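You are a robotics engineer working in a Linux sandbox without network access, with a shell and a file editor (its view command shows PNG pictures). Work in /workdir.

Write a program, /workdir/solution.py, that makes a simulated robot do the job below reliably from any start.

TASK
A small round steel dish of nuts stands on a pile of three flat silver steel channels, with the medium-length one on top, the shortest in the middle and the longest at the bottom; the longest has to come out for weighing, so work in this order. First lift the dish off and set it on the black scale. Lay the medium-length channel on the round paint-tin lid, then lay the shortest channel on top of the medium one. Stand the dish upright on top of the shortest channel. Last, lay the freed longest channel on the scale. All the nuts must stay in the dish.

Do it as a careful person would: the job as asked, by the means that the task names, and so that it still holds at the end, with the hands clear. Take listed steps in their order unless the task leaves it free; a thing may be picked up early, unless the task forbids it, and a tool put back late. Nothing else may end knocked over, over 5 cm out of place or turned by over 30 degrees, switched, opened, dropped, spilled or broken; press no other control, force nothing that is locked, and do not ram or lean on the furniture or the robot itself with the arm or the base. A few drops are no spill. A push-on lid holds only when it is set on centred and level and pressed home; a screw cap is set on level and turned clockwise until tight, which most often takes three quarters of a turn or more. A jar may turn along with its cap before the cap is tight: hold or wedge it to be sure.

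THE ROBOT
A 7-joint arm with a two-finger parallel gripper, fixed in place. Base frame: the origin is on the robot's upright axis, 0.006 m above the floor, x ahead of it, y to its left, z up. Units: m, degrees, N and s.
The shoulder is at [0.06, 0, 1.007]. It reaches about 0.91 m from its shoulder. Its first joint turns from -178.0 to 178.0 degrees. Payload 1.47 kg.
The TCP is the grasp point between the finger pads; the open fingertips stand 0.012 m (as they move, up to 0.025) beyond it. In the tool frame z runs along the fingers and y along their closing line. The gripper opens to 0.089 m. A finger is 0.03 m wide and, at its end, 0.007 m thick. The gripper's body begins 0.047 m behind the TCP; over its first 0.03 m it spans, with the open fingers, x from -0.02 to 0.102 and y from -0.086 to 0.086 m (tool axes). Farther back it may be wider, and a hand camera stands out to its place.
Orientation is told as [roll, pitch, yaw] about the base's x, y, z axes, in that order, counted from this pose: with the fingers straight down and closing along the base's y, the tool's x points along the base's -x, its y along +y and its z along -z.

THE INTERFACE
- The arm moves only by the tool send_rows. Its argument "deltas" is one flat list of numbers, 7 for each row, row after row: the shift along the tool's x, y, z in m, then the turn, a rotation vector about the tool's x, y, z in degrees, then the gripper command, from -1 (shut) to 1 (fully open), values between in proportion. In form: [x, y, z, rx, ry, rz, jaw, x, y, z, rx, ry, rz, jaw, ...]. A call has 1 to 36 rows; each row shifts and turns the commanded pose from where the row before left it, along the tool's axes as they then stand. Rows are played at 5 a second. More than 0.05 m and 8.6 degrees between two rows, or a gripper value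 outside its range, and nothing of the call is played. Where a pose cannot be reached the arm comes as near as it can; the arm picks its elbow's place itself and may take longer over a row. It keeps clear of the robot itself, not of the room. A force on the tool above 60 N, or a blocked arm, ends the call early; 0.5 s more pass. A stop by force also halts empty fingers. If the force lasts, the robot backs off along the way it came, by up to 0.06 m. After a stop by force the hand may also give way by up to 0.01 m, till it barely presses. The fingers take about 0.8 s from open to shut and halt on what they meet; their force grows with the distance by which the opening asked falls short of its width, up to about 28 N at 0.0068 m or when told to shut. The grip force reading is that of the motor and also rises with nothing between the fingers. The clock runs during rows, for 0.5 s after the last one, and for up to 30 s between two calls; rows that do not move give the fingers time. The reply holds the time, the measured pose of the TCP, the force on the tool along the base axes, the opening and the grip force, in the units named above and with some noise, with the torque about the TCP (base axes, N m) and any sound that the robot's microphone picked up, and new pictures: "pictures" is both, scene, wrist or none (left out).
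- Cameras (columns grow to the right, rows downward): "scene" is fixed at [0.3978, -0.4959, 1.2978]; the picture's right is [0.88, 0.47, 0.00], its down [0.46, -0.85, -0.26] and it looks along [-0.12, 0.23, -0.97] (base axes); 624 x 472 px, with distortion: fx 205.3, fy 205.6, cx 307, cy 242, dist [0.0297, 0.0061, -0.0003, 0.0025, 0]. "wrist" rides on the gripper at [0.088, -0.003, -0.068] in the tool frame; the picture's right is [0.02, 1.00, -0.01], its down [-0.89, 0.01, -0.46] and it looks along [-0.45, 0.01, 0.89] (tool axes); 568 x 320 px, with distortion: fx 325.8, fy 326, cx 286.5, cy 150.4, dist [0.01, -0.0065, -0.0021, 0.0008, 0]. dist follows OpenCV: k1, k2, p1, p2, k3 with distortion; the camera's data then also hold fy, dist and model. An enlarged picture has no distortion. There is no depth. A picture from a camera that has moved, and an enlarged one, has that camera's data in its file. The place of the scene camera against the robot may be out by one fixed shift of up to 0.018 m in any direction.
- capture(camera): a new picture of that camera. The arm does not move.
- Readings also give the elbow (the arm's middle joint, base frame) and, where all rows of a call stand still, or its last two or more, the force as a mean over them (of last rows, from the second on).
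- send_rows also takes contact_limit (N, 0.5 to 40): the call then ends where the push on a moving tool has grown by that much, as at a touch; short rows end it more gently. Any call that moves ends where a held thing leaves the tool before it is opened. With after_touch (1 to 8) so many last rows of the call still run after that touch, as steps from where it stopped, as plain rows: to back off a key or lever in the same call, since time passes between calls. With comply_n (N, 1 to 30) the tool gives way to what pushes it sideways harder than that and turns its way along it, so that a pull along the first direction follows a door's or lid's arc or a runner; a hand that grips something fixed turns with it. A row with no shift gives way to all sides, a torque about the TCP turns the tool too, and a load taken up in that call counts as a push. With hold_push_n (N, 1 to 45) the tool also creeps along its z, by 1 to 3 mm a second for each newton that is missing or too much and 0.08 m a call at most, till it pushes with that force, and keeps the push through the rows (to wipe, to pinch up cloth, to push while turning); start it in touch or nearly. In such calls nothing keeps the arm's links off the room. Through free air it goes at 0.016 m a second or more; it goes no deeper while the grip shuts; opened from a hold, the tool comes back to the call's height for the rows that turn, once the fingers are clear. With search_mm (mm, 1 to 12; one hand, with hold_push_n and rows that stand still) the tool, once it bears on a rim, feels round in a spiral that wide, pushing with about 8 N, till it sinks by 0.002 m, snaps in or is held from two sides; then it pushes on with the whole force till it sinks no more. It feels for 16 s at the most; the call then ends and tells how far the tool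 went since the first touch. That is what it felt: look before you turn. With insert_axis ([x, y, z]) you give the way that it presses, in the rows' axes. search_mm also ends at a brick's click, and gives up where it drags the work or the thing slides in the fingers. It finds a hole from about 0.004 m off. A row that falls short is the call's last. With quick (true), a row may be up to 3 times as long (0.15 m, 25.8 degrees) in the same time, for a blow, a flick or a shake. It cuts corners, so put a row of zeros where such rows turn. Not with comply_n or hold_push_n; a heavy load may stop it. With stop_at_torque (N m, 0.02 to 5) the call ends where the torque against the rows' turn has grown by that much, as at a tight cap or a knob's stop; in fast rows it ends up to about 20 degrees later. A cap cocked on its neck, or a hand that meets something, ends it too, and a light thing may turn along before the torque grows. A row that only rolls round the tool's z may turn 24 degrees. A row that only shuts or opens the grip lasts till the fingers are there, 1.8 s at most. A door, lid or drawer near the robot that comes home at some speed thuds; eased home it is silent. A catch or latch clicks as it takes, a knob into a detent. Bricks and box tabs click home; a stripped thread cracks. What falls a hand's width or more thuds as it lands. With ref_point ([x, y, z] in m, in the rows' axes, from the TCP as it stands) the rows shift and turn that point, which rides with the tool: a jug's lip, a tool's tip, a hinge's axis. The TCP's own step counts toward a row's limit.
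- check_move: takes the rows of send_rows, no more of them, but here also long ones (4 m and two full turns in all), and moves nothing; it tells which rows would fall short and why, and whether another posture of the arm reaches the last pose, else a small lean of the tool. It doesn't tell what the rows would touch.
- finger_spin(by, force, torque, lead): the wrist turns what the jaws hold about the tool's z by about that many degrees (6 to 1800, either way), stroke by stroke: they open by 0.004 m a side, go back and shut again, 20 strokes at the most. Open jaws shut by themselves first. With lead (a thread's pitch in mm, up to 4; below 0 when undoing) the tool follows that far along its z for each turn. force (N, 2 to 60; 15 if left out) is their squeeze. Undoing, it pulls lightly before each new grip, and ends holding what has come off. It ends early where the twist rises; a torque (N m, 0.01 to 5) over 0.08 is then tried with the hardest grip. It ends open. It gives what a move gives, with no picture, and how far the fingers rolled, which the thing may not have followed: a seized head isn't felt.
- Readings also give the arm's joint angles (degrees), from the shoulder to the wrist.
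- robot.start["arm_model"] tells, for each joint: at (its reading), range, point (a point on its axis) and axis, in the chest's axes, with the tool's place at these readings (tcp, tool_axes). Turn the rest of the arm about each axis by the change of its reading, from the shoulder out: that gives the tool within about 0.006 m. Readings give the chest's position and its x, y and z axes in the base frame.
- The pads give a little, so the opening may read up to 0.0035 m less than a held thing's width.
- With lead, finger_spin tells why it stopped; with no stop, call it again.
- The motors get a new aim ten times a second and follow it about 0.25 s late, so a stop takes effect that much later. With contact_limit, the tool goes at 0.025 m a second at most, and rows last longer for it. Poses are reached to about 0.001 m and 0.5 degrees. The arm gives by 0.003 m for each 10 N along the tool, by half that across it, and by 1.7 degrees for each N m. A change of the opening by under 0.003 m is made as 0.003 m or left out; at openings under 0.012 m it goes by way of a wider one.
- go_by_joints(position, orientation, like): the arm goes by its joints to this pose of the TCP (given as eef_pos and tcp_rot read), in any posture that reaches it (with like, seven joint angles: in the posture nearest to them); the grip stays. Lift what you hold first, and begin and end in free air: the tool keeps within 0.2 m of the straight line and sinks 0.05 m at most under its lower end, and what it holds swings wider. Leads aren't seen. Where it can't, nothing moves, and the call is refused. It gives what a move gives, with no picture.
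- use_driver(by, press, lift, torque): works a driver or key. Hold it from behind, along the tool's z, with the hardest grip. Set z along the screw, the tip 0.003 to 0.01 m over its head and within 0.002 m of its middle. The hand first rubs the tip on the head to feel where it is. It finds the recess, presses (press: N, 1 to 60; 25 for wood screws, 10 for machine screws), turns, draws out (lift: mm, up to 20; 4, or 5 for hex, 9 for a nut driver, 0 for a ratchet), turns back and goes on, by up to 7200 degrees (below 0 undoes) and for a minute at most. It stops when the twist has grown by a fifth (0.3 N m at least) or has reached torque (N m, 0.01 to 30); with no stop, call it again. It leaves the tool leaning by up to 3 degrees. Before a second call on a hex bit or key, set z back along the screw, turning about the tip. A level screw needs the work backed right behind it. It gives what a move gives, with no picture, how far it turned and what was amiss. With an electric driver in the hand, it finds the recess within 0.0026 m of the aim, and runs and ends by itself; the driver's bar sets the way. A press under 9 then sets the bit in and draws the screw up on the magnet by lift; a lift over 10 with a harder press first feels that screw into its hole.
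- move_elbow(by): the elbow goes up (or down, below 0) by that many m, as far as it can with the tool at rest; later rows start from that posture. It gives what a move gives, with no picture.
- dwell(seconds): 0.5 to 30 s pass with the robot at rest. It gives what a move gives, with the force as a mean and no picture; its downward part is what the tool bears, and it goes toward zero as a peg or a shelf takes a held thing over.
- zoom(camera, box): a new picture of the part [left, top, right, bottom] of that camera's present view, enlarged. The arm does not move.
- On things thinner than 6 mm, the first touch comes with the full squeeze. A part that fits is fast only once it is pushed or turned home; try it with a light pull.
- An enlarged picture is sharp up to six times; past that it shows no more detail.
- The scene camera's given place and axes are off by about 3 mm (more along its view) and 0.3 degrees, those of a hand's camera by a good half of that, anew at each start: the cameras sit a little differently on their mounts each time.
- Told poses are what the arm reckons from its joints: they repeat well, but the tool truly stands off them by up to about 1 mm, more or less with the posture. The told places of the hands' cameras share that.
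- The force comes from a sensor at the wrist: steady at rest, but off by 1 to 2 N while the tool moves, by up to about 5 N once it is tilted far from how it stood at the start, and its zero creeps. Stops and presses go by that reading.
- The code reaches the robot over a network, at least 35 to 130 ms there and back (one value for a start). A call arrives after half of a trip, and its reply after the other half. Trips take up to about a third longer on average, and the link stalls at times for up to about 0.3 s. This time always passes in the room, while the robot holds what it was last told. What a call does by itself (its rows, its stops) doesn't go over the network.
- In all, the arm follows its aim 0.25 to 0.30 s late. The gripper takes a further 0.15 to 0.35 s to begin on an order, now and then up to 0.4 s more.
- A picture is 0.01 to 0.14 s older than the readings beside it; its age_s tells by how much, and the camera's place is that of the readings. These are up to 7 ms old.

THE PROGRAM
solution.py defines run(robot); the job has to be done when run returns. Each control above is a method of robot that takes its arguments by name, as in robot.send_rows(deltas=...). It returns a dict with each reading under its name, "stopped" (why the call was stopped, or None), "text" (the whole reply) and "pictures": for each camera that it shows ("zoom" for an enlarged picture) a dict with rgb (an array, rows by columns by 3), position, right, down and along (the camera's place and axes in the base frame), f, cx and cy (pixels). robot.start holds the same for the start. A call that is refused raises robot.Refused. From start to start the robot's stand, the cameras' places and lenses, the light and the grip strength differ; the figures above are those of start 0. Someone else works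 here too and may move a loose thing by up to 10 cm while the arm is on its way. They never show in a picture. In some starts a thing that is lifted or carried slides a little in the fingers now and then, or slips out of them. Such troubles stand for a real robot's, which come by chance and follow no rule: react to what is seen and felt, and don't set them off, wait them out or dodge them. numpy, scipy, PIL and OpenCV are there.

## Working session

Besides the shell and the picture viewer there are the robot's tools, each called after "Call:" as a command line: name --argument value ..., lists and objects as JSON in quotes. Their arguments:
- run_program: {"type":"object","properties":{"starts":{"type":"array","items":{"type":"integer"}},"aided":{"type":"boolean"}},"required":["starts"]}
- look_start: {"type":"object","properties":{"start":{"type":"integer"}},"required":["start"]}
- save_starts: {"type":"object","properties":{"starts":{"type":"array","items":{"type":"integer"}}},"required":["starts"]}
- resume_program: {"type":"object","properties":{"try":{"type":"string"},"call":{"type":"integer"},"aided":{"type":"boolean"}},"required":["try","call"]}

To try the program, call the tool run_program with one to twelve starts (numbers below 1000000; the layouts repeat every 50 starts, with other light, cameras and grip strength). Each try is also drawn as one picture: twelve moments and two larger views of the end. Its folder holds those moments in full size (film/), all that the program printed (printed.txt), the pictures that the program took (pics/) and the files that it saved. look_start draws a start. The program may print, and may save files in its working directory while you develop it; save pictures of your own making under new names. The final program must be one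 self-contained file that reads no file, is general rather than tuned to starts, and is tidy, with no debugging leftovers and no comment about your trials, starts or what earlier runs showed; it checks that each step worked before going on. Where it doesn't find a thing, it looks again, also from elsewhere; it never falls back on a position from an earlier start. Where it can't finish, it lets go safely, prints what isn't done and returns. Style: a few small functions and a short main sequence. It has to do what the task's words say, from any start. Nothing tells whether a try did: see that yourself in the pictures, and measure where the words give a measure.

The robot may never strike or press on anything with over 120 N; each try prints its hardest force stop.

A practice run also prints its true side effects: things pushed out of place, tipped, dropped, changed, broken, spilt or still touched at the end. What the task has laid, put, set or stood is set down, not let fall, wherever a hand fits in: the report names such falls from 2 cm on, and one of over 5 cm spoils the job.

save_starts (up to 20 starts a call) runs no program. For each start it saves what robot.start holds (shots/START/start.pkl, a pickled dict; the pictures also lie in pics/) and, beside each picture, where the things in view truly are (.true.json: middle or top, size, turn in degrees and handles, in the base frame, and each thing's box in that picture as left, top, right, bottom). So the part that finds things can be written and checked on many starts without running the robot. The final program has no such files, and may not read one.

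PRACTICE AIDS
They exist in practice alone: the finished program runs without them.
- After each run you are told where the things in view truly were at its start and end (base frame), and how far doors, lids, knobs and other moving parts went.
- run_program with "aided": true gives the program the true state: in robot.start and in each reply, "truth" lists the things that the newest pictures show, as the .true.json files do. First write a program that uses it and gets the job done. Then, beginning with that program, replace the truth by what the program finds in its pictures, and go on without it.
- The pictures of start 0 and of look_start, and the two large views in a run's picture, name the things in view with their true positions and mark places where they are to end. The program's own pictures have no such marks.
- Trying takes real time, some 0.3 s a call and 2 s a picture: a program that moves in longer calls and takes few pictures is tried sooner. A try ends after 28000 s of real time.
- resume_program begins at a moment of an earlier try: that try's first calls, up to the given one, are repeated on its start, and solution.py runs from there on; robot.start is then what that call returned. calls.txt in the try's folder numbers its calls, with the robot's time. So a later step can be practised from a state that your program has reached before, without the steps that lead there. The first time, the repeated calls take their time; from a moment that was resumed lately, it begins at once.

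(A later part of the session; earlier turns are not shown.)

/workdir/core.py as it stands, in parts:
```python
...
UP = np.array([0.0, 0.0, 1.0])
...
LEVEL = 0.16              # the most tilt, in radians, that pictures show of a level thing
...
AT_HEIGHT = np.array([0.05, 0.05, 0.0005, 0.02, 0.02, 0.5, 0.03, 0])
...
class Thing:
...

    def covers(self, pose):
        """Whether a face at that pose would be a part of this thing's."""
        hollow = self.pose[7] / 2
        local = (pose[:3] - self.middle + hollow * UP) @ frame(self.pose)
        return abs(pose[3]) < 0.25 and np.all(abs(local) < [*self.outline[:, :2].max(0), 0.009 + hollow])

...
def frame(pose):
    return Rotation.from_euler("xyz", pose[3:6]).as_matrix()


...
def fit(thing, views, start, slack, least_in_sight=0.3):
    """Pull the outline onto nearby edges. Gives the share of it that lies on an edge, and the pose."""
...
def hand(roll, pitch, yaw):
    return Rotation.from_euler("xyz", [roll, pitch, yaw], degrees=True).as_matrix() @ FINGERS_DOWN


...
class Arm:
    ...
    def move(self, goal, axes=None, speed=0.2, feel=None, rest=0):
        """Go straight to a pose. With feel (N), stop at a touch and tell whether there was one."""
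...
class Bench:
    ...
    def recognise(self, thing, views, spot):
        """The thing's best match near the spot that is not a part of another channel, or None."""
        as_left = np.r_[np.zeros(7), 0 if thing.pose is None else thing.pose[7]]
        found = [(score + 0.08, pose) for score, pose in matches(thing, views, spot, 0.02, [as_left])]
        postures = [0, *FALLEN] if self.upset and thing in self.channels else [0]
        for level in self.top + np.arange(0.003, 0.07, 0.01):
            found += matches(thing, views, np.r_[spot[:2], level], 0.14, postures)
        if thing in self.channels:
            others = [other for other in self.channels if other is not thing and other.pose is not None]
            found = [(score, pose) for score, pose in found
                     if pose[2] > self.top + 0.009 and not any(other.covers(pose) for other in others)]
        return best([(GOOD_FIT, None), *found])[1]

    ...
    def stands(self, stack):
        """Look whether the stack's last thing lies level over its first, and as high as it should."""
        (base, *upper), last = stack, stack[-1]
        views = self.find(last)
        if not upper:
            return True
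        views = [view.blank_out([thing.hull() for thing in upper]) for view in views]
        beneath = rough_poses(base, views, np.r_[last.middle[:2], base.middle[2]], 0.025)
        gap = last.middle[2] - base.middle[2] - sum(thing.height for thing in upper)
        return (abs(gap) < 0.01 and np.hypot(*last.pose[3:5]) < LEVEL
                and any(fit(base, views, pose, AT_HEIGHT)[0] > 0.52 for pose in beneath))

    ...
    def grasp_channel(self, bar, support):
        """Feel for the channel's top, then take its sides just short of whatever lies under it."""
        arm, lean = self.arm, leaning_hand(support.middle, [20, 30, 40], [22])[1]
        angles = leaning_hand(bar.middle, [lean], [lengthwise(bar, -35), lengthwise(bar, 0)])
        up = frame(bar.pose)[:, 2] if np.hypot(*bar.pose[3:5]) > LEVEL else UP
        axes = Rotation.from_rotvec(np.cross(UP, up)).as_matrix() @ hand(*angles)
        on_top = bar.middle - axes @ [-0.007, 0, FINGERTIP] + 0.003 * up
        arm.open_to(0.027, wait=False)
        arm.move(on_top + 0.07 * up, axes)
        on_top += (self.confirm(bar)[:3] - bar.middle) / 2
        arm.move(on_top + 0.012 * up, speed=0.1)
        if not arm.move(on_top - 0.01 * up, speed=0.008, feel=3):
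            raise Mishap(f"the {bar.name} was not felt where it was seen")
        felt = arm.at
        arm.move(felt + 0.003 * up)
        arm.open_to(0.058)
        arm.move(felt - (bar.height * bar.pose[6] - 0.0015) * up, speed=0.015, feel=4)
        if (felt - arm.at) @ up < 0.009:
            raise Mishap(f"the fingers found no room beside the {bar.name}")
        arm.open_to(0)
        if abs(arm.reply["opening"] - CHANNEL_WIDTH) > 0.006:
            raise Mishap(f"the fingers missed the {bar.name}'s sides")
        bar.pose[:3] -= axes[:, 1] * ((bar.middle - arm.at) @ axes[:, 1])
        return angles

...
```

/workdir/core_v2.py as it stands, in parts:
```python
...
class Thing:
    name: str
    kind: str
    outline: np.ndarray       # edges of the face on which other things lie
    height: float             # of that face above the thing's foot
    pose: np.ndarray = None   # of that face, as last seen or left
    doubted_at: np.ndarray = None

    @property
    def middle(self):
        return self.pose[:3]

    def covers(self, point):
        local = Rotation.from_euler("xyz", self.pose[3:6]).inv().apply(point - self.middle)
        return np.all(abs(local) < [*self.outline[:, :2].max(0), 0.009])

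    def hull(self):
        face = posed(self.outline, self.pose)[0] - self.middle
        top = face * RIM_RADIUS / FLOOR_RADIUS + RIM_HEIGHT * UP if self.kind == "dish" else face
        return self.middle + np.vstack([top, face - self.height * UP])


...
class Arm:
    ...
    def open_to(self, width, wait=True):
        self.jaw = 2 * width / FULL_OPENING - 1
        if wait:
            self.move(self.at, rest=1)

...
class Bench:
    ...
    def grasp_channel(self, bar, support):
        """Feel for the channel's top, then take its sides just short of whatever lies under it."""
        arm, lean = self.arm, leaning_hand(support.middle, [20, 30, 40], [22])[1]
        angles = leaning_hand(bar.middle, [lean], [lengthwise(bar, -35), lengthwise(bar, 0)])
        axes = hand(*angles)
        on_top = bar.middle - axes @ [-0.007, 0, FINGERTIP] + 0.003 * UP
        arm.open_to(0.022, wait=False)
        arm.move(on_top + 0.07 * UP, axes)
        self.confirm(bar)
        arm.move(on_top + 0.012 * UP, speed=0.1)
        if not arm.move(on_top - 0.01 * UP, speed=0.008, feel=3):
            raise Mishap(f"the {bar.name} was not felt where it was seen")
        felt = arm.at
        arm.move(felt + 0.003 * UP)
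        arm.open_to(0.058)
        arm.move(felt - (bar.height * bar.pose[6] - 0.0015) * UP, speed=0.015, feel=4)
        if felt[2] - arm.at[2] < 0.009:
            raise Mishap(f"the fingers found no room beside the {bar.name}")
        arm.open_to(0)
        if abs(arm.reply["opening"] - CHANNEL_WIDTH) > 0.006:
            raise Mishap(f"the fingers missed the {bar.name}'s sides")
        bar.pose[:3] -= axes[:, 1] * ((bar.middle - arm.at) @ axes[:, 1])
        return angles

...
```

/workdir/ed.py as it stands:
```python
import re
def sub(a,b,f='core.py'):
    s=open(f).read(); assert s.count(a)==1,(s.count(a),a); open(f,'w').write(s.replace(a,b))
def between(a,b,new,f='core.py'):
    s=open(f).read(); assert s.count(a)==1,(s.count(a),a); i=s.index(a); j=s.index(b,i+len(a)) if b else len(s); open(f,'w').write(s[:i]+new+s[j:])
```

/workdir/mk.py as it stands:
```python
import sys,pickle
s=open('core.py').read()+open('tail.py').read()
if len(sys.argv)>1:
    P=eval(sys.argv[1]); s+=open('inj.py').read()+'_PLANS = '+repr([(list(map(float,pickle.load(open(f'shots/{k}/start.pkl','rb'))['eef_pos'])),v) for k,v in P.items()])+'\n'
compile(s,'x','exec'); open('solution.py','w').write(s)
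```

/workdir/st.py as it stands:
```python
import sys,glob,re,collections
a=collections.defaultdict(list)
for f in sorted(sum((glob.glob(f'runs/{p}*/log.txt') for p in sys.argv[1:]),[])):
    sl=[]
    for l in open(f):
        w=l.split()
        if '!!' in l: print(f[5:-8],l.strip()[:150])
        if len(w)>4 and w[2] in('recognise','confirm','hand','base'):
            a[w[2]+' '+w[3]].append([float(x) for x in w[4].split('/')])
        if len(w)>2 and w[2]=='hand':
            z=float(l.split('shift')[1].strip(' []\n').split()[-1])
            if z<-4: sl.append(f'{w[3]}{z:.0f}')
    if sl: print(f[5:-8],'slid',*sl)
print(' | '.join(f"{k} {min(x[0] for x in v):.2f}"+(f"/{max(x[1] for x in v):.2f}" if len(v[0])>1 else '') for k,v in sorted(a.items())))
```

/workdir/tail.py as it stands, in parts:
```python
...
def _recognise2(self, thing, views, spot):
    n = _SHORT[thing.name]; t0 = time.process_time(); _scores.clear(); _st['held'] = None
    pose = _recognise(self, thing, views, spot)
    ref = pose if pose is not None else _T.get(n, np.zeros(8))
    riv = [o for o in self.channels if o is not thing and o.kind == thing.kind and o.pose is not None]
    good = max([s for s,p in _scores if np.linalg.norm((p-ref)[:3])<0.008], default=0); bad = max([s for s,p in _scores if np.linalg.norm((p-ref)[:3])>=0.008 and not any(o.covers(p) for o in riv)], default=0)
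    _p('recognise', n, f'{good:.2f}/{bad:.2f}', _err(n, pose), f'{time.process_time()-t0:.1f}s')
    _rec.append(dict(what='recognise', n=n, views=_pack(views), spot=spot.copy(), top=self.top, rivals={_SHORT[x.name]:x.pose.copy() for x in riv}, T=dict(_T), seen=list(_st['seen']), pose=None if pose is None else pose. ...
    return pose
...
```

View /workdir/runs/017_start54/film.png

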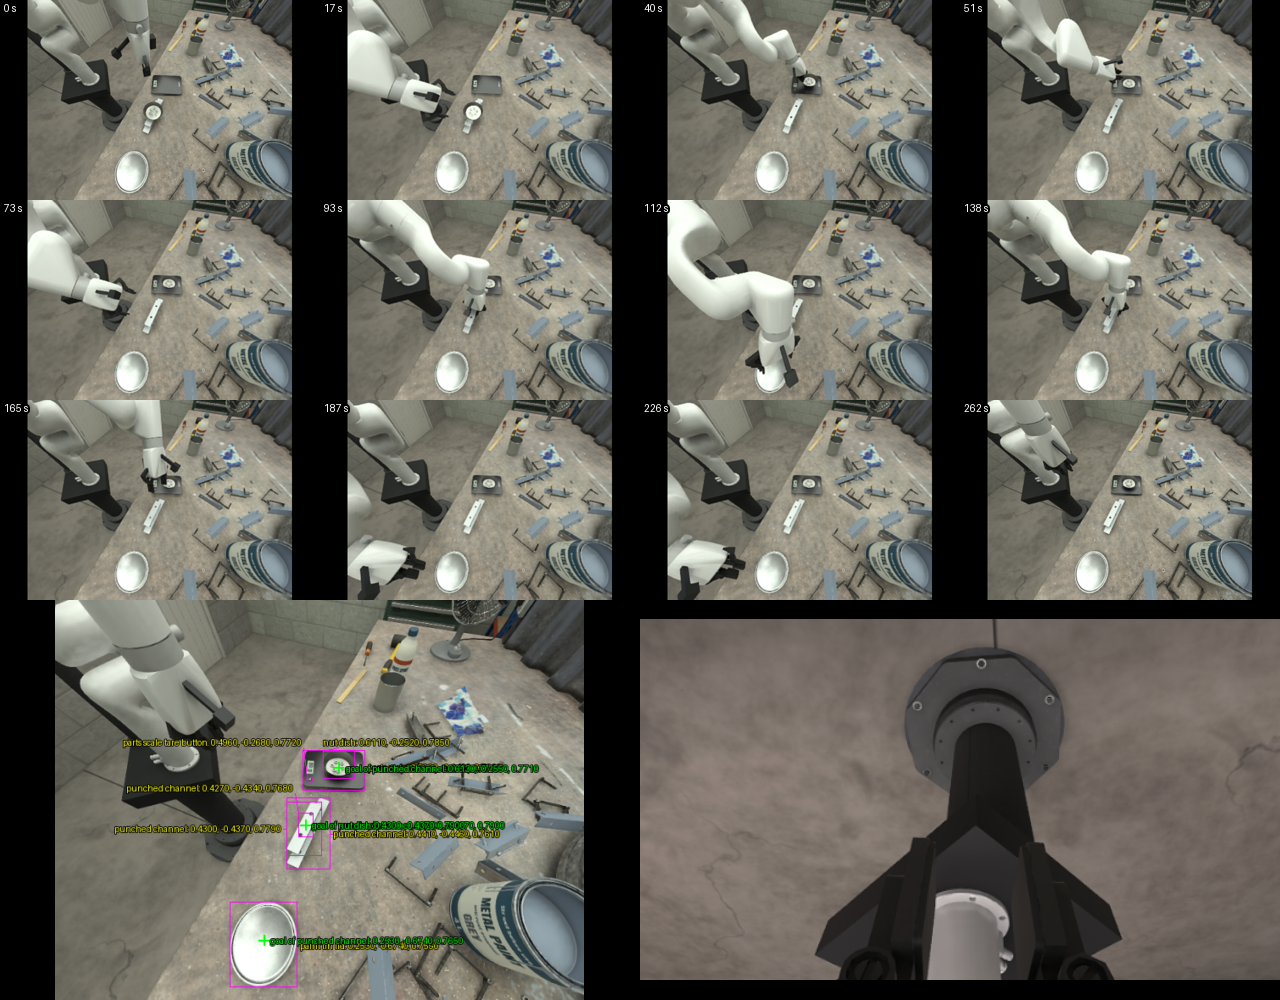

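```bash
cd /workdir && python3 -c "
import pickle,numpy as np
np.set_printoptions(suppress=True,precision=4)
R=pickle.load(open('runs/017_start54/rec.pkl','rb'))
for r in R:
    if r['n']=='M':
        print(r['t'],r['what'],[(n,r['T'][n][[0,1,2,3]].round(4).tolist(),round(np.degrees(r['T'][n][5]),1)) for n in 'MSL'])
" | head -5; python3 recm.py 1 2 017_start54:122.1,165.9
```

```text
77.9 recognise [('M', [0.435, -0.441, 0.801, 0.0], np.float64(-131.0)), ('S', [0.435, -0.441, 0.785, 0.0], np.float64(-131.0)), ('L', [0.435, -0.441, 0.769, 0.0], np.float64(-131.0))]
83.5 confirm [('M', [0.435, -0.441, 0.801, 0.0], np.float64(-131.0)), ('S', [0.435, -0.441, 0.785, 0.0], np.float64(-131.0)), ('L', [0.435, -0.441, 0.769, 0.0], np.float64(-131.0))]
122.1 recognise [('M', [0.436, -0.442, 0.8, 1.0], np.float64(-131.0)), ('S', [0.435, -0.441, 0.785, 0.0], np.float64(-131.0)), ('L', [0.435, -0.441, 0.769, 0.0], np.float64(-131.0))]
131.3 confirm [('M', [0.436, -0.442, 0.8, 1.0], np.float64(-131.0)), ('S', [0.435, -0.441, 0.785, 0.0], np.float64(-131.0)), ('L', [0.435, -0.441, 0.769, 0.0], np.float64(-131.0))]
165.9 recognise [('M', [0.43, -0.437, 0.787, 1.0], np.float64(-132.0)), ('S', [0.427, -0.434, 0.776, 28.0], np.float64(-132.0)), ('L', [0.441, -0.446, 0.769, 0.0], np.float64(-132.0))]
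```

View /workdir/m.png

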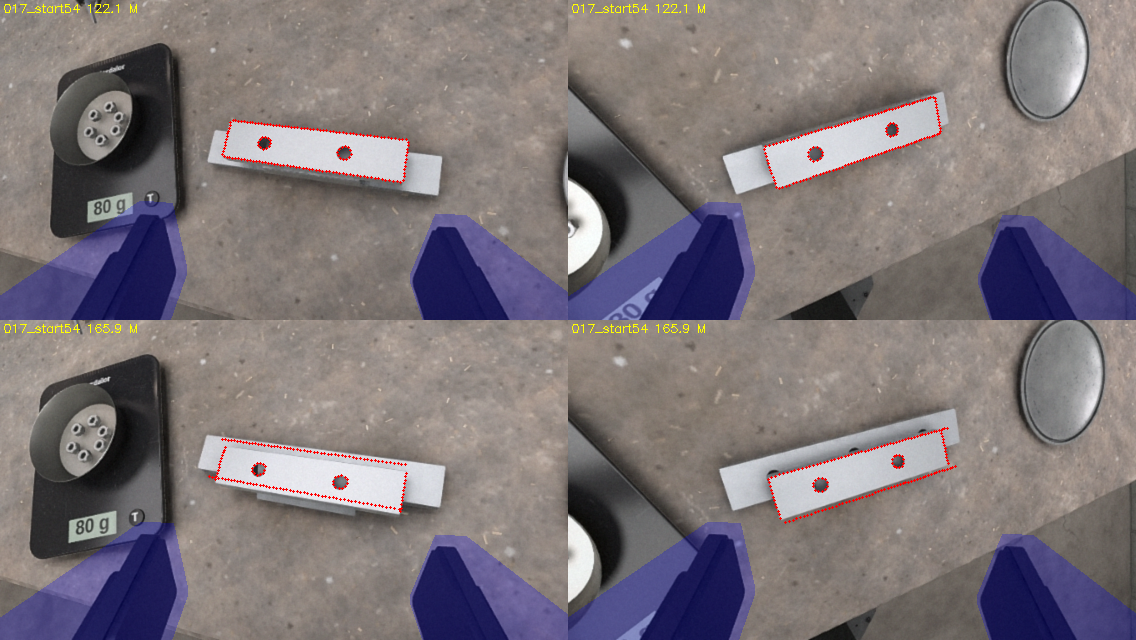

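```bash
cd /workdir && grep -n "open_to" core_v2.py | head -8; python3 - <<'E'
from ed import *
sub("""            others = [other for other in self.channels if other is not thing and other.pose is not None]
            found = [(score, pose) for score, pose in found
                     if pose[2] > self.top + 0.009 and not any(other.covers(pose) for other in others)]""",
"""            longer = [bar for bar in self.channels if bar.pose is not None and bar.extent[0] > thing.extent[0]]
            found = [(score, pose) for score, pose in found
                     if pose[2] > self.top + 0.009 and not any(bar.covers(pose) for bar in longer)]""")
sub("""    def covers(self, pose):""","""    @property
    def extent(self):
        return self.outline[:, :2].max(0)

    def covers(self, pose):""")
sub("[*self.outline[:, :2].max(0), 0.009 + hollow]","[*self.extent, 0.009 + hollow]")
sub("arm.open_to(0.027, wait=False)","arm.open_to(0.027 if bar.pose[7] else 0.016, wait=False)")
sub("if o is not thing and o.kind == thing.kind and o.pose is not None]","if o.kind == thing.kind and o.extent[0] > thing.extent[0] and o.pose is not None]","tail.py")
E
python3 mk.py "{54:[('drop','M',1,0.02),('drop','L',1,0.02)],55:[('drop','M',1,0.10),('drop','S',1,0.16),('drop','L',1,0.12)],56:[('thing','L',1,0.05,0.05),('support','dish',2,0.0,0.05),('thing','dish',3,0.04,0.0),('drop','S',1,0.02)],57:[('aside','S',1,0.008),('thing','M',1,0.008,-0.008),('aside','dish',2,0.006)]}"
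```

```text
294:    def open_to(self, width, wait=True):
312:        self.open_to(FULL_OPENING, wait=False)
389:        arm.open_to(0.028, wait=False)
396:        arm.open_to(0)
407:        arm.open_to(0.022, wait=False)
415:        arm.open_to(0.058)
419:        arm.open_to(0)
483:                arm.open_to(min(arm.reply["opening"] + 0.021, FULL_OPENING))
```

Call:
run_program --starts '[54,55,56,57]' --aided true

```text
start 54: the program ran to its end; ended at 458 s after 188 calls; force stops 0; side effects: none; picture: runs/018_start54/film.png
truly, at the start (base frame, m): nut dish middle [0.435, -0.441, 0.815], turned -131.0 degrees; parts scale pan top [0.613, -0.255, 0.771], turned -111.0 degrees; punched channel middle [0.435, -0.441, 0.793], turned -131.0 degrees; paint tin lid middle [0.253, -0.674, 0.759], turned -157.0 degrees; punched channel middle [0.435, -0.441, 0.777], turned -131.0 degrees; punched channel middle [0.435, -0.441, 0.761], turned -131.0 degrees; nut middle [0.446, -0.423, 0.808], turned 168.0 degrees; nut middle [0.424, -0.423, 0.808], turned -169.0 degrees; parts scale tare button middle [0.496, -0.268, 0.772], slid to -0.0 (shut 0.0, open 0.002); nut middle [0.456, -0.443, 0.808], turned 145.0 degrees; nut middle [0.414, -0.442, 0.808], turned -146.0 degrees; nut middle [0.421, -0.457, 0.808], turned 99.0 degrees; nut middle [0.443, -0.46, 0.808], turned 122.0 degrees; parts scale middle [0.596, -0.249, 0.762], turned -111.0 degrees
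truly, at the end (base frame, m): nut dish middle [0.612, -0.254, 0.785], turned -103.0 degrees; parts scale pan top [0.613, -0.255, 0.771], turned -111.0 degrees; punched channel middle [0.254, -0.668, 0.77], turned -95.0 degrees; paint tin lid middle [0.255, -0.674, 0.759], turned -157.0 degrees; punched channel middle [0.45, -0.454, 0.768], turned -130.0 degrees; punched channel middle [0.436, -0.441, 0.761], turned -131.0 degrees; parts scale tare button middle [0.496, -0.268, 0.772], slid to -0.0 (shut 0.0, open 0.002); parts scale middle [0.596, -0.249, 0.762], turned -111.0 degrees
truly, parts that move: parts scale tare button slides from 0 (shut) to 2 (open) mm: -0 at the start, -0 to -0 on the way, -0 at the end
Moving the medium channel: injected drop
Moving the shortest channel: a pose was out of reach
Moving the shortest channel: a pose was out of reach
Moving the medium channel: the lid was not felt under the medium channel
Moving the shortest channel: a pose was out of reach
Moving the shortest channel: a pose was out of reach
Moving the shortest channel: a pose was out of reach
Stopped: the shortest channel does not lie well after 5 attempts. Not done: shortest channel onto medium channel, dish onto shortest channel, longest channel onto scale

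start 55: the program ran to its end; ended at 491 s after 208 calls; force stops 0; side effects: none; picture: runs/018_start55/film.png
truly, at the start (base frame, m): nut dish middle [0.434, -0.515, 0.832], turned -136.0 degrees; parts scale pan top [0.614, -0.362, 0.788], turned -153.0 degrees; punched channel middle [0.434, -0.515, 0.81], turned -136.0 degrees; paint tin lid middle [0.245, -0.733, 0.776], turned -81.0 degrees; punched channel middle [0.434, -0.515, 0.794], turned -136.0 degrees; punched channel middle [0.434, -0.515, 0.778], turned -136.0 degrees; parts scale tare button middle [0.518, -0.295, 0.789], slid to -0.0 (shut 0.0, open 0.002); nut middle [0.424, -0.496, 0.825], turned -174.0 degrees; parts scale middle [0.606, -0.346, 0.779], turned -153.0 degrees; nut middle [0.446, -0.498, 0.825], turned 163.0 degrees; nut middle [0.413, -0.514, 0.825], turned -151.0 degrees; nut middle [0.454, -0.518, 0.825], turned 140.0 degrees; nut middle [0.418, -0.529, 0.825], turned 94.0 degrees; nut middle [0.44, -0.535, 0.825], turned 117.0 degrees
truly, at the end (base frame, m): nut dish middle [0.247, -0.729, 0.826], turned -158.0 degrees; parts scale pan top [0.614, -0.362, 0.788], turned -153.0 degrees; punched channel middle [0.246, -0.729, 0.787], turned -97.0 degrees; paint tin lid middle [0.245, -0.733, 0.776], turned -81.0 degrees; punched channel middle [0.245, -0.73, 0.803], turned -52.0 degrees; punched channel middle [0.614, -0.364, 0.796], turned -117.0 degrees; parts scale tare button middle [0.518, -0.295, 0.789], slid to -0.0 (shut 0.0, open 0.002); nut middle [0.243, -0.707, 0.819], turned 165.0 degrees
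truly, parts that move: parts scale tare button slides from 0 (shut) to 2 (open) mm: -0 at the start, -0 to -0 on the way, -0 at the end
Moving the medium channel: injected drop
Moving the shortest channel: injected drop
Moving the longest channel: injected drop

start 56: the program ran to its end; ended at 286 s after 116 calls; force stops 0; side effects: none; picture: runs/018_start56/film.png
truly, at the start (base frame, m): nut dish middle [0.439, -0.437, 0.83], turned -137.0 degrees; parts scale pan top [0.649, -0.272, 0.785], turned -122.0 degrees; punched channel middle [0.439, -0.437, 0.807], turned -137.0 degrees; paint tin lid middle [0.205, -0.625, 0.772], turned -113.0 degrees; punched channel middle [0.439, -0.437, 0.775], turned -137.0 degrees; parts scale tare button middle [0.531, -0.263, 0.786], slid to -0.0 (shut 0.0, open 0.002)
truly, at the end (base frame, m): nut dish middle [0.65, -0.27, 0.8], turned -109.0 degrees; parts scale pan top [0.649, -0.272, 0.785], turned -122.0 degrees; punched channel middle [0.207, -0.619, 0.784], turned -99.0 degrees; paint tin lid middle [0.205, -0.625, 0.772], turned -113.0 degrees; punched channel middle [0.448, -0.445, 0.783], turned -142.0 degrees; punched channel middle [0.439, -0.436, 0.775], turned -137.0 degrees; parts scale middle [0.633, -0.263, 0.776], turned -122.0 degrees
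truly, parts that move: parts scale tare button slides from 0 (shut) to 2 (open) mm: -0 at the start, -0 to -0 on the way, -0 at the end
Moving the shortest channel: injected drop
Moving the shortest channel: a pose was out of reach
Moving the shortest channel: a pose was out of reach
Moving the shortest channel: a pose was out of reach
Moving the shortest channel: a pose was out of reach
Stopped: the shortest channel does not lie well after 5 attempts. Not done: shortest channel onto medium channel, dish onto shortest channel, longest channel onto scale

start 57: the program ran to its end; ended at 293 s after 136 calls; force stops 0; side effects: none; picture: runs/018_start57/film.png
truly, at the start (base frame, m): nut dish middle [0.409, -0.443, 0.83], turned -135.0 degrees; parts scale pan top [0.609, -0.267, 0.786], turned -122.0 degrees; punched channel middle [0.409, -0.443, 0.808], turned -135.0 degrees; paint tin lid middle [0.202, -0.573, 0.771], turned -109.0 degrees; punched channel middle [0.409, -0.443, 0.792], turned -135.0 degrees; punched channel middle [0.409, -0.443, 0.776], turned -135.0 degrees; parts scale tare button middle [0.491, -0.259, 0.787], slid to -0.0 (shut 0.0, open 0.002); parts scale middle [0.594, -0.258, 0.777], turned -122.0 degrees; nut middle [0.421, -0.426, 0.823], turned 164.0 degrees; nut middle [0.399, -0.425, 0.823], turned -173.0 degrees; nut middle [0.429, -0.447, 0.823], turned 141.0 degrees; nut middle [0.388, -0.443, 0.823], turned -150.0 degrees; nut middle [0.394, -0.458, 0.823], turned 95.0 degrees; nut middle [0.415, -0.463, 0.823], turned 118.0 degrees
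truly, at the end (base frame, m): nut dish middle [0.212, -0.567, 0.821], turned -154.0 degrees; parts scale pan top [0.609, -0.267, 0.786], turned -122.0 degrees; punched channel middle [0.216, -0.566, 0.782], turned -100.0 degrees; paint tin lid middle [0.202, -0.573, 0.771], turned -109.0 degrees; punched channel middle [0.608, -0.266, 0.794], turned -121.0 degrees; nut middle [0.193, -0.56, 0.813], turned -168.0 degrees; parts scale tare button middle [0.491, -0.259, 0.787], slid to -0.0 (shut 0.0, open 0.002)
truly, parts that move: parts scale tare button slides from 0 (shut) to 2 (open) mm: -0 at the start, -0 to -0 on the way, -0 at the end
```

```bash
cd /workdir && python3 st.py 018 | cut -c1-200 | cut -d' ' -f1-40 | awk '{print}' | sed 's/018_start//' | head -70
```

```text
54 33.8 #13 !!MOVED dish [0. 4. 0.] tilt 1.0
54 78.3 #33 !!inject ('drop', 'M', 1, 0.02)
54 149.3 #62 !!MOVED S [ 15. -13.  -9.] tilt 28.0
54 201.8 #84 !! send_rows ['out of reach, approached as far as the arm can: row 9 (row 9: the arm is stretched; short by 0.005 m and 2.0 degrees)'] [-39.
54 202.6 #85 !! send_rows ['out of reach, approached as far as the arm can: row 1 (row 1: the arm is stretched; short by 0.005 m and 0.0 degrees)'] [-39.
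54 235.4 #95 !! send_rows ['out of reach, approached as far as the arm can: row 9 (row 9: the arm is stretched; short by 0.007 m and 4.0 degrees)'] [-36.
54 236.2 #96 !! send_rows ['out of reach, approached as far as the arm can: row 1 (row 1: the arm is stretched; short by 0.006 m and 0.0 degrees)'] [-35.
54 247.4 #101 recognise M 0.86/0.84 err [  3.8   0.3 -14.8] dyaw 0.5 tilt 9.9 size 1.009 (true tilt 178) !! 6.1s
54 247.4 #101 !!stands NOT ['lid', 'M'] gap -13.2 true offset [ 0.  7. 16.] tilt 178.0
54 271.8 #109 recognise M 0.81/0.82 err [  5.2   0.3 -11.8] dyaw 1.0 tilt 8.2 size 0.993 (true tilt 178) !! 5.4s
54 279.9 #111 confirm M 0.91 err [  2.3  -1.2 -11.5] dyaw 0.5 tilt 8.2 size 0.993 (true tilt 178) !! shift [-2.9 -1.5  0.3]
54 288.3 #117 !!MOVED M [4. 0. 0.] tilt 178.0
54 291.4 #120 hand M 0.86 err [  2.1  -0.2 -14.4] dyaw -0.3 tilt 0.8 size 0.993 (true tilt 178) !! shift [ 2.4 -1.9 -3.4]
54 388.0 #163 !! send_rows ['out of reach, approached as far as the arm can: row 9 (row 9: the arm is stretched; short by 0.005 m and 3.0 degrees)'] [-35
54 388.8 #164 !! send_rows ['out of reach, approached as far as the arm can: row 1 (row 1: the arm is stretched; short by 0.007 m and 0.0 degrees)'] [-35
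54 420.9 #174 !! send_rows ['out of reach, approached as far as the arm can: row 9 (row 9: the arm is stretched; short by 0.006 m and 4.0 degrees)'] [-35
54 421.6 #175 !! send_rows ['out of reach, approached as far as the arm can: row 1 (row 1: the arm is stretched; short by 0.006 m and 0.0 degrees)'] [-35
54 453.9 #185 !! send_rows ['out of reach, approached as far as the arm can: row 9 (row 9: the arm is stretched; short by 0.005 m and 3.0 degrees)'] [-36
54 454.6 #186 !! send_rows ['out of reach, approached as far as the arm can: row 1 (row 1: the arm is stretched; short by 0.006 m and 0.0 degrees)'] [-35
55 34.3 #13 !!MOVED dish [0. 4. 0.] tilt 0.0
55 79.2 #33 !!inject ('drop', 'M', 1, 0.1)
55 101.2 #44 !!MOVED S [ 5. -4.  0.] tilt 0.0
55 195.1 #84 !!inject ('drop', 'S', 1, 0.16)
55 284.0 #121 hand S 0.65 err [ 3.1  1.7 -8. ] dyaw 0.4 tilt 4.4 size 1.012 UP (true tilt 180) !! shift [ 2.2  0.8 -6.8]
55 327.6 #140 !!MOVED dish [-1.  5.  0.] tilt 0.0
55 375.2 #160 !!inject ('drop', 'L', 1, 0.12)
55 slid M-5 S-7
56 30.4 #13 !!MOVED dish [1. 5. 0.] tilt 0.0
56 124.5 #58 !!inject ('drop', 'S', 1, 0.02)
56 180.2 #80 !! send_rows ['out of reach, approached as far as the arm can: row 10 (row 10: the arm is stretched; short by 0.014 m and 8.0 degrees)'] [-3
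56 180.9 #81 !! send_rows ['out of reach, approached as far as the arm can: row 1 (row 1: the arm is stretched; short by 0.005 m and 0.0 degrees)'] [-36.
56 213.3 #91 !! send_rows ['out of reach, approached as far as the arm can: row 9 (row 9: the arm is stretched; short by 0.004 m and 3.0 degrees)'] [-36.
56 214.0 #92 !! send_rows ['out of reach, approached as far as the arm can: row 1 (row 1: the arm is stretched; short by 0.007 m and 0.0 degrees)'] [-35.
56 248.0 #102 !! send_rows ['out of reach, approached as far as the arm can: row 9 (row 9: the arm is stretched; short by 0.005 m and 3.0 degrees)'] [-36
56 249.5 #103 !! send_rows ['out of reach, approached as far as the arm can: row 1 (row 1: the arm is stretched; short by 0.007 m and 0.0 degrees)'] [-36
56 281.6 #113 !! send_rows ['out of reach, approached as far as the arm can: row 9 (row 9: the arm is stretched; short by 0.005 m and 3.0 degrees)'] [-36
56 282.4 #114 !! send_rows ['out of reach, approached as far as the arm can: row 1 (row 1: the arm is stretched; short by 0.006 m and 0.0 degrees)'] [-36
57 80.3 #33 !!inject ('thing', 'M', 1, 0.008, -0.008)
57 95.9 #41 !!MOVED M [ 4. -6. -6.] tilt 18.0
57 129.3 #58 !!inject ('aside', 'S', 1, 0.008)
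57 179.1 #84 !!inject ('aside', 'dish', 2, 0.006)
57 slid M-7
base lid 0.80 | base scale 0.87 | confirm L 1.00 | confirm M 0.69 | confirm S 0.87 | confirm dish 0.89 | confirm lid 0.98 | confirm scale 0.99 | hand L 1.00 | hand M 0.83 |
```

```bash
cd /workdir && cut -c1-150 runs/018_start54/log.txt | grep -v -e go_by_joints -e "out of reach" | sed -n 15,62p
```

```text
  78.3 #33 !!inject ('drop', 'M', 1, 0.02)
  83.8 #35 confirm M 0.83 err [ 2.1 -0.4 -1.3] dyaw -0.2 tilt 1.7 size 0.997 (true tilt 0) shift [ 0.4 -2.4 -0.3]
  87.7 #37 touch [0.4376, -0.4391, 0.83] [-0.3, 0.0, 1.1] 0.0161
 112.2 #50 recognise lid 0.97/0.57 at [ 0.2556 -0.6723  0.7604] yaw 1.7 tilt 3.1 size 0.998 2.2s
 122.4 #54 recognise M 0.98/0.94 at [ 0.3877 -0.3995  0.7677] yaw 228.7 tilt 1.0 size 1.001 UP 5.5s
 136.6 #58 recognise M 0.99/0.90 at [ 0.3875 -0.3996  0.7682] yaw 228.8 tilt 0.9 size 0.998 UP 5.6s
 145.6 #60 confirm M 1.00 at [ 0.3874 -0.4022  0.7672] yaw 228.7 tilt 0.8 size 0.996 UP shift [-0.1 -2.5 -0.9]
 149.3 #62 !!MOVED S [ 15. -13.  -9.] tilt 28.0
 149.3 #62 touch [0.3891, -0.3998, 0.7976] [0.0, 0.1, 1.0] 0.0273
 161.0 #69 hand M 0.86 err [ 2.  -0.1 -3.1] dyaw 0.2 tilt 1.0 size 0.998 UP (true tilt 180) shift [ 1.3 -1.6 -2.5]
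 162.1 #70 confirm lid 1.00 err [ 1.8  1.3 -1.9] dyaw 0.0 tilt 3.1 size 0.998 (true tilt 2) shift [-0.8 -0.4 -0.3]
 167.3 #72 touch [0.2531, -0.6646, 0.7931] [0.2, 0.1, 0.7] 0.0367
 179.8 #79 recognise M 0.83/0.83 err [ 2.3  0.  -0.2] dyaw 0.6 tilt 2.2 size 1.003 UP (true tilt 178) 5.8s
 179.8 #79 base lid 0.93 err [ 3.   1.3 -1.3] dyaw 0.0 tilt 2.5 size 1.002 (true tilt 2)
 179.8 #79 stands ['lid', 'M'] gap 1.4 true offset [ 0.  7. 16.] tilt 178.0
 194.0 #83 recognise S 0.93/0.73 err [ 3.9  0.  -0.2] dyaw 0.2 tilt 27.3 size 0.999 (true tilt 28) 4.9s
 213.4 #90 recognise M 0.83/0.85 err [ 2.5 -0.  -0.8] dyaw 0.6 tilt 2.4 size 1.005 UP (true tilt 178) 5.8s
 213.4 #90 base lid 0.89 err [ 3.1  1.3 -1.6] dyaw 0.0 tilt 2.6 size 1.003 (true tilt 2)
 213.4 #90 stands ['lid', 'M'] gap 0.7 true offset [ 0.  7. 16.] tilt 178.0
 227.6 #94 recognise S 0.90/0.78 err [ 4.2 -0.1 -0.5] dyaw 0.1 tilt 27.8 size 0.999 (true tilt 28) 5.3s
 247.4 #101 recognise M 0.86/0.84 err [  3.8   0.3 -14.8] dyaw 0.5 tilt 9.9 size 1.009 (true tilt 178) !! 6.1s
 247.4 #101 !!stands NOT ['lid', 'M'] gap -13.2 true offset [ 0.  7. 16.] tilt 178.0
 261.5 #105 recognise lid 0.85/0.55 err [ 2.7  1.  -1. ] dyaw 0.0 tilt 3.1 size 0.998 (true tilt 2) 2.3s
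 271.8 #109 recognise M 0.81/0.82 err [  5.2   0.3 -11.8] dyaw 1.0 tilt 8.2 size 0.993 (true tilt 178) !! 5.4s
 279.9 #111 confirm M 0.91 err [  2.3  -1.2 -11.5] dyaw 0.5 tilt 8.2 size 0.993 (true tilt 178) !! shift [-2.9 -1.5  0.3]
 282.6 #113 touch [0.2574, -0.666, 0.8073] [-0.1, -0.2, 1.5] 0.0156
 288.3 #117 !!MOVED M [4. 0. 0.] tilt 178.0
 291.4 #120 hand M 0.86 err [  2.1  -0.2 -14.4] dyaw -0.3 tilt 0.8 size 0.993 (true tilt 178) !! shift [ 2.4 -1.9 -3.4]
 292.4 #121 confirm lid 1.00 err [ 1.3  0.4 -1.7] dyaw 0.0 tilt 3.1 size 0.997 (true tilt 2) shift [-0.5 -0.6 -0.7]
 304.2 #126 touch [0.2577, -0.6666, 0.7929] [-0.3, -0.1, 0.5] 0.0372
 316.9 #133 recognise lid 0.85/0.53 err [ 2.6  0.6 -1.4] dyaw 0.0 tilt 3.1 size 0.998 (true tilt 2) 2.2s
 327.1 #137 recognise M 0.86/0.80 err [ 2.6  0.7 -0.6] dyaw 0.4 tilt 1.0 size 0.997 UP (true tilt 178) 5.8s
 335.6 #139 confirm M 0.88 err [ 2.4  0.  -0.2] dyaw 0.3 tilt 1.1 size 0.998 UP (true tilt 178) shift [-0.2 -0.7  0.4]
 339.3 #141 touch [0.2595, -0.6671, 0.8077] [0.2, -0.3, 0.8] 0.0273
 348.0 #148 hand M 0.85 err [ 2.9 -0.4 -2.2] dyaw -0.7 tilt 1.5 size 0.997 UP (true tilt 178) shift [ 1.3 -0.8 -1.6]
 349.0 #149 confirm lid 1.00 err [ 1.1  1.2 -2.1] dyaw 0.0 tilt 3.1 size 0.998 (true tilt 2) shift [ 0.5 -0.5 -0.6]
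 354.3 #151 touch [0.2543, -0.6662, 0.7924] [-0.1, 0.3, 0.4] 0.0372
 366.6 #158 recognise M 0.83/0.83 err [ 2.5  0.2 -0.8] dyaw -0.1 tilt 2.6 size 1.000 UP (true tilt 178) 5.7s
 366.6 #158 base lid 0.89 err [ 2.4  0.9 -1.5] dyaw 0.0 tilt 2.5 size 1.003 (true tilt 2)
 366.6 #158 stands ['lid', 'M'] gap 0.6 true offset [-1.  6. 16.] tilt 178.0
 380.6 #162 recognise S 0.95/0.77 err [ 4.1 -0.2 -0.2] dyaw 0.2 tilt 27.2 size 0.999 (true tilt 28) 4.9s
 399.4 #169 recognise M 0.85/0.84 err [ 2.6  0.2 -0.9] dyaw -0.1 tilt 2.4 size 0.999 UP (true tilt 178) 5.8s
 399.4 #169 base lid 0.88 err [ 2.6  0.9 -1.5] dyaw 0.0 tilt 2.6 size 1.003 (true tilt 2)
 399.4 #169 stands ['lid', 'M'] gap 0.6 true offset [-1.  6. 16.] tilt 178.0
 413.6 #173 recognise S 0.95/0.77 err [ 4.1 -0.2 -0.4] dyaw 0.2 tilt 27.4 size 0.998 (true tilt 28) 4.7s
 432.3 #180 recognise M 0.85/0.80 err [ 2.7  0.2 -0.9] dyaw -0.1 tilt 2.6 size 0.999 UP (true tilt 178) 5.6s
 432.3 #180 base lid 0.90 err [ 2.7  0.9 -1.4] dyaw 0.0 tilt 2.7 size 1.003 (true tilt 2)
 432.3 #180 stands ['lid', 'M'] gap 0.6 true offset [-1.  6. 16.] tilt 178.0
```

```bash
cd /workdir && python3 - <<'E'
from ed import *
sub("""        up = frame(bar.pose)[:, 2] if np.hypot(*bar.pose[3:5]) > LEVEL else UP
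        axes = Rotation.from_rotvec(np.cross(UP, up)).as_matrix() @ hand(*angles)
""","""        tilt = Rotation.from_rotvec(np.cross(UP, frame(bar.pose)[:, 2]) * (0 if bar.level else 0.65)).as_matrix()
        up, axes = tilt @ UP, tilt @ hand(*angles)
""")
sub("arm.move(on_top + 0.07 * up, axes)","arm.move(on_top + 0.07 * UP, axes)")
sub("""    def covers(self, pose):""","""    @property
    def level(self):
        return np.hypot(*self.pose[3:5]) < LEVEL

    def covers(self, pose):""")
sub("""        return (abs(gap) < 0.01 and np.hypot(*last.pose[3:5]) < LEVEL
                and any(fit(base, views, pose, AT_HEIGHT)[0] > 0.52 for pose in beneath))""",
"""        return last.level and abs(gap) < 0.01 and any(fit(base, views, pose, AT_HEIGHT)[0] > 0.52 for pose in beneath)""")
E
python3 mk.py "{54:[('drop','M',1,0.02),('drop','L',1,0.02)],56:[('thing','L',1,0.05,0.05),('support','dish',2,0.0,0.05),('thing','dish',3,0.04,0.0),('drop','S',1,0.02)]}"
```

```text
(no output)
```

Call:
run_program --starts '[54,56]' --aided true

```text
start 54: the program ran to its end; ended at 420 s after 180 calls; force stops 0; side effects: none; picture: runs/019_start54/film.png
truly, at the start (base frame, m): nut dish middle [0.435, -0.441, 0.815], turned -131.0 degrees; parts scale pan top [0.613, -0.255, 0.771], turned -111.0 degrees; punched channel middle [0.435, -0.441, 0.793], turned -131.0 degrees; paint tin lid middle [0.253, -0.674, 0.759], turned -157.0 degrees; punched channel middle [0.435, -0.441, 0.777], turned -131.0 degrees; punched channel middle [0.435, -0.441, 0.761], turned -131.0 degrees; nut middle [0.446, -0.423, 0.808], turned 168.0 degrees; nut middle [0.424, -0.423, 0.808], turned -169.0 degrees; parts scale tare button middle [0.496, -0.268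, 0.772], slid to -0.0 (shut 0.0, open 0.002); nut middle [0.456, -0.443, 0.808], turned 145.0 degrees; nut middle [0.414, -0.442, 0.808], turned -146.0 degrees; nut middle [0.421, -0.457, 0.808], turned 99.0 degrees; nut middle [0.443, -0.46, 0.808], turned 122.0 degrees; parts scale middle [0.596, -0.249, 0.762], turned -111.0 degrees
truly, at the end (base frame, m): nut dish middle [0.252, -0.667, 0.808], turned -150.0 degrees; parts scale pan top [0.613, -0.255, 0.771], turned -111.0 degrees; punched channel middle [0.252, -0.666, 0.77], turned -96.0 degrees; paint tin lid middle [0.253, -0.674, 0.759], turned -157.0 degrees; punched channel middle [0.612, -0.256, 0.779], turned -111.0 degrees; parts scale tare button middle [0.496, -0.268, 0.772], slid to -0.0 (shut 0.0, open 0.002); nut middle [0.247, -0.647, 0.801], turned 172.0 degrees; nut middle [0.229, -0.661, 0.8], turned -167.0 degrees; nut middle [0.267, -0.655, 0.802], turned 148.0 degrees; nut middle [0.231, -0.676, 0.8], turned 79.0 degrees; nut middle [0.269, -0.675, 0.802], turned 125.0 degrees; nut middle [0.25, -0.687, 0.801], turned 102.0 degrees
truly, parts that move: parts scale tare button slides from 0 (shut) to 2 (open) mm: -0 at the start, -0 to -0 on the way, -0 at the end
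Moving the medium channel: injected drop
Moving the longest channel: injected drop

start 56: the program ran to its end; ended at 555 s after 233 calls; force stops 0; side effects: none; picture: runs/019_start56/film.png
truly, at the start (base frame, m): nut dish middle [0.439, -0.437, 0.83], turned -137.0 degrees; parts scale pan top [0.649, -0.272, 0.785], turned -122.0 degrees; punched channel middle [0.439, -0.437, 0.807], turned -137.0 degrees; paint tin lid middle [0.205, -0.625, 0.772], turned -113.0 degrees; punched channel middle [0.439, -0.437, 0.775], turned -137.0 degrees; parts scale tare button middle [0.531, -0.263, 0.786], slid to -0.0 (shut 0.0, open 0.002)
truly, at the end (base frame, m): nut dish middle [0.201, -0.619, 0.822], turned -151.0 degrees; parts scale pan top [0.649, -0.272, 0.785], turned -122.0 degrees; punched channel middle [0.204, -0.617, 0.783], turned -99.0 degrees; paint tin lid middle [0.205, -0.626, 0.772], turned -113.0 degrees; punched channel middle [0.648, -0.272, 0.793], turned -122.0 degrees; nut middle [0.224, -0.617, 0.815], turned 136.0 degrees; nut middle [0.234, -0.627, 0.816], turned 145.0 degrees
truly, parts that move: parts scale tare button slides from 0 (shut) to 2 (open) mm: -0 at the start, -0 to -0 on the way, -0 at the end
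Moving the shortest channel: injected drop
The dish does not lie well yet.
Moving the dish: the dish is no longer where it was
The longest channel does not lie well yet.
```

```bash
cd /workdir && cut -c1-150 runs/019_start56/log.txt | grep -v -e go_by_joints -e "out of reach" -e " base " | awk '/inject \(.support/{f=1} f' | head -48
```

```text
 227.3 #104 !!inject ('support', 'dish', 2, 0.0, 0.05)
 232.5 #106 confirm dish 1.00 err [ 5.3  0.3 -5.2] dyaw 0.0 tilt 0.5 size 0.995 (true tilt 0) shift [ 3.7 -2.2 -2.4]
 238.5 #109 !!MOVED dish [0. 5. 0.] tilt 0.0
 245.2 #112 confirm S 0.64 err [ 5.9 45.5 -0.8] dyaw -1.7 tilt 3.2 size 0.990 (true tilt 2) !! shift [ 2.9 -5.5 -0.5]
 250.4 #114 touch [0.1947, -0.5115, 0.8383] [0.1, -0.3, 0.8] 0.0059
 253.2 #116 !!MOVED S [-4. -1.  1.] tilt 2.0
 264.1 #121 recognise dish 0.97/0.62 err [ 2.   0.3 -1.5] dyaw 0.0 tilt 1.2 size 1.000 (true tilt 0) 1.5s
 274.3 #125 recognise dish 1.00/0.59 err [ 3.3  1.7 -2.3] dyaw 0.0 tilt 1.5 size 0.999 (true tilt 0) 1.4s
 274.3 #125 !!stands NOT ['lid', 'M', 'S', 'dish'] gap -39.7 true offset [ 91. 111. -35.] tilt 0.0
 284.1 #129 recognise S 0.88/0.71 err [ 3.   2.6 -0.4] dyaw 0.5 tilt 2.8 size 0.995 (true tilt 2) 5.8s
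 297.9 #133 recognise S 0.84/0.70 err [ 2.9  0.7 -0.8] dyaw 0.6 tilt 3.0 size 0.986 (true tilt 2) 5.6s
 297.9 #133 stands ['lid', 'M', 'S'] gap 1.3 true offset [-4. -1. 16.] tilt 2.0
 312.3 #137 recognise dish 1.00/0.62 err [ 3.3  1.7 -2.7] dyaw 0.0 tilt 1.6 size 0.999 (true tilt 0) 1.5s
 312.3 #137 !!inject ('thing', 'dish', 3, 0.04, 0.0)
 317.7 #139 confirm dish 0.36 err [36.5 -3.2 -3. ] dyaw 0.0 tilt 1.5 size 0.999 (true tilt 0) !! shift [-6.8 -4.9 -0.3]
 329.9 #145 recognise S 0.84/0.72 err [ 3.   0.7 -1.6] dyaw 0.7 tilt 3.5 size 0.988 (true tilt 2) 5.7s
 329.9 #145 stands ['lid', 'M', 'S'] gap 0.5 true offset [-4. -1. 16.] tilt 2.0
 344.3 #149 recognise dish 0.99/0.60 err [ 4.1  2.2 -3.7] dyaw 0.0 tilt 0.7 size 0.999 (true tilt 0) 1.5s
 351.1 #151 confirm dish 0.95 err [ 4.9 -2.3 -5.3] dyaw 0.0 tilt 0.3 size 0.996 (true tilt 0) shift [ 0.8 -4.5 -1.6]
 356.6 #154 !!MOVED dish [2. 4. 0.] tilt 1.0
 361.0 #157 confirm S 0.96 err [ 2.9 -2.7 -2.3] dyaw 0.7 tilt 3.5 size 0.987 (true tilt 2) shift [-0.1 -3.5 -0.7]
 366.6 #159 touch [0.19, -0.5647, 0.839] [0.1, -0.2, 0.4] 0.0059
 381.0 #166 recognise dish 1.00/0.73 err [ 3.3  0.8 -2.8] dyaw 0.0 tilt 2.4 size 0.999 (true tilt 2) 1.5s
 381.0 #166 stands ['lid', 'M', 'S', 'dish'] gap -0.2
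 390.7 #170 recognise scale 0.93/0.70 err [ 0.7  3.6 -1.1] dyaw -0.1 tilt 0.2 size 0.976 (true tilt 0) 2.8s
 402.0 #174 recognise L 1.00/0.76 err [ 2.5  2.2 -0.5] dyaw -0.5 tilt 0.7 size 0.981 (true tilt 0) 7.0s
 402.0 #174 !!inject ('thing', 'L', 1, 0.05, 0.05)
 412.6 #176 confirm L 0.73 err [56.5 50.3 -0.4] dyaw -0.4 tilt 0.9 size 0.981 (true tilt 0) !! shift [ 3.9 -1.9  0.1]
 416.5 #178 touch [0.4969, -0.3853, 0.812] [-0.1, -0.2, 0.7] 0.0159
 428.2 #185 hand L 0.98 err [41.9 61.8 -2.9] dyaw -0.3 tilt 1.7 size 0.981 (true tilt 0) !! shift [ 2.9  0.3 -1.8]
 429.4 #186 confirm scale 1.00 err [ 1.8 -0.7 -2.9] dyaw -0.2 tilt 0.3 size 0.974 (true tilt 0) shift [ 1.  -4.3 -1.8]
 435.3 #188 touch [0.6488, -0.2704, 0.8153] [0.3, -0.2, 0.2] 0.0366
 449.6 #195 recognise L 0.99/0.81 err [ 1.3  4.  -1.8] dyaw -0.1 tilt 0.6 size 0.990 (true tilt 0) 6.9s
 465.5 #199 recognise L 1.00/0.78 err [ 1.   2.8 -0.9] dyaw -0.2 tilt 0.5 size 0.984 (true tilt 0) 6.9s
 465.5 #199 !!stands NOT ['scale', 'L'] gap 0.2 true offset [-40. -63.  16.] tilt 0.0
 480.9 #203 recognise scale 0.92/0.69 err [ 0.7  3.1 -2. ] dyaw -0.2 tilt 0.5 size 0.981 (true tilt 0) 2.7s
 491.8 #207 recognise L 1.00/0.79 err [ 1.1  2.8 -0.9] dyaw -0.1 tilt 0.6 size 0.984 (true tilt 0) 6.9s
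 502.4 #209 confirm L 1.00 err [ 1.7 -1.7 -2.4] dyaw -0.1 tilt 0.5 size 0.982 (true tilt 0) shift [ 0.6 -4.5 -1.4]
 506.3 #211 touch [0.6109, -0.3329, 0.8296] [0.2, -0.3, 0.8] 0.0159
 515.8 #218 hand L 1.00 err [ 2.8 -1.2 -5.2] dyaw -0.4 tilt 0.3 size 0.984 (true tilt 0) shift [ 0.9 -4.2 -5.3]
 516.8 #219 confirm scale 1.00 err [ 1.9 -0.7 -3.9] dyaw -0.1 tilt 0.5 size 0.979 (true tilt 0) shift [ 1.3 -3.8 -1.9]
 522.0 #221 touch [0.6495, -0.2699, 0.8153] [0.2, -0.4, 0.3] 0.0366
 536.0 #228 recognise L 1.00/0.79 err [ 1.5  2.7 -0.4] dyaw -0.3 tilt 0.7 size 0.981 (true tilt 0) 7.1s
 536.0 #228 stands ['scale', 'L'] gap 1.5 true offset [-1.  0. 16.] tilt 0.0
 551.2 #232 recognise dish 1.00/0.72 err [ 3.6  0.5 -2.6] dyaw 0.0 tilt 2.4 size 1.000 (true tilt 2) 1.5s
 551.2 #232 stands ['lid', 'M', 'S', 'dish'] gap -0.0
 554.7 #233 END
```

```bash
cd /workdir && cp core.py core_v3.py && python3 mk.py
```

```text
(no output)
```

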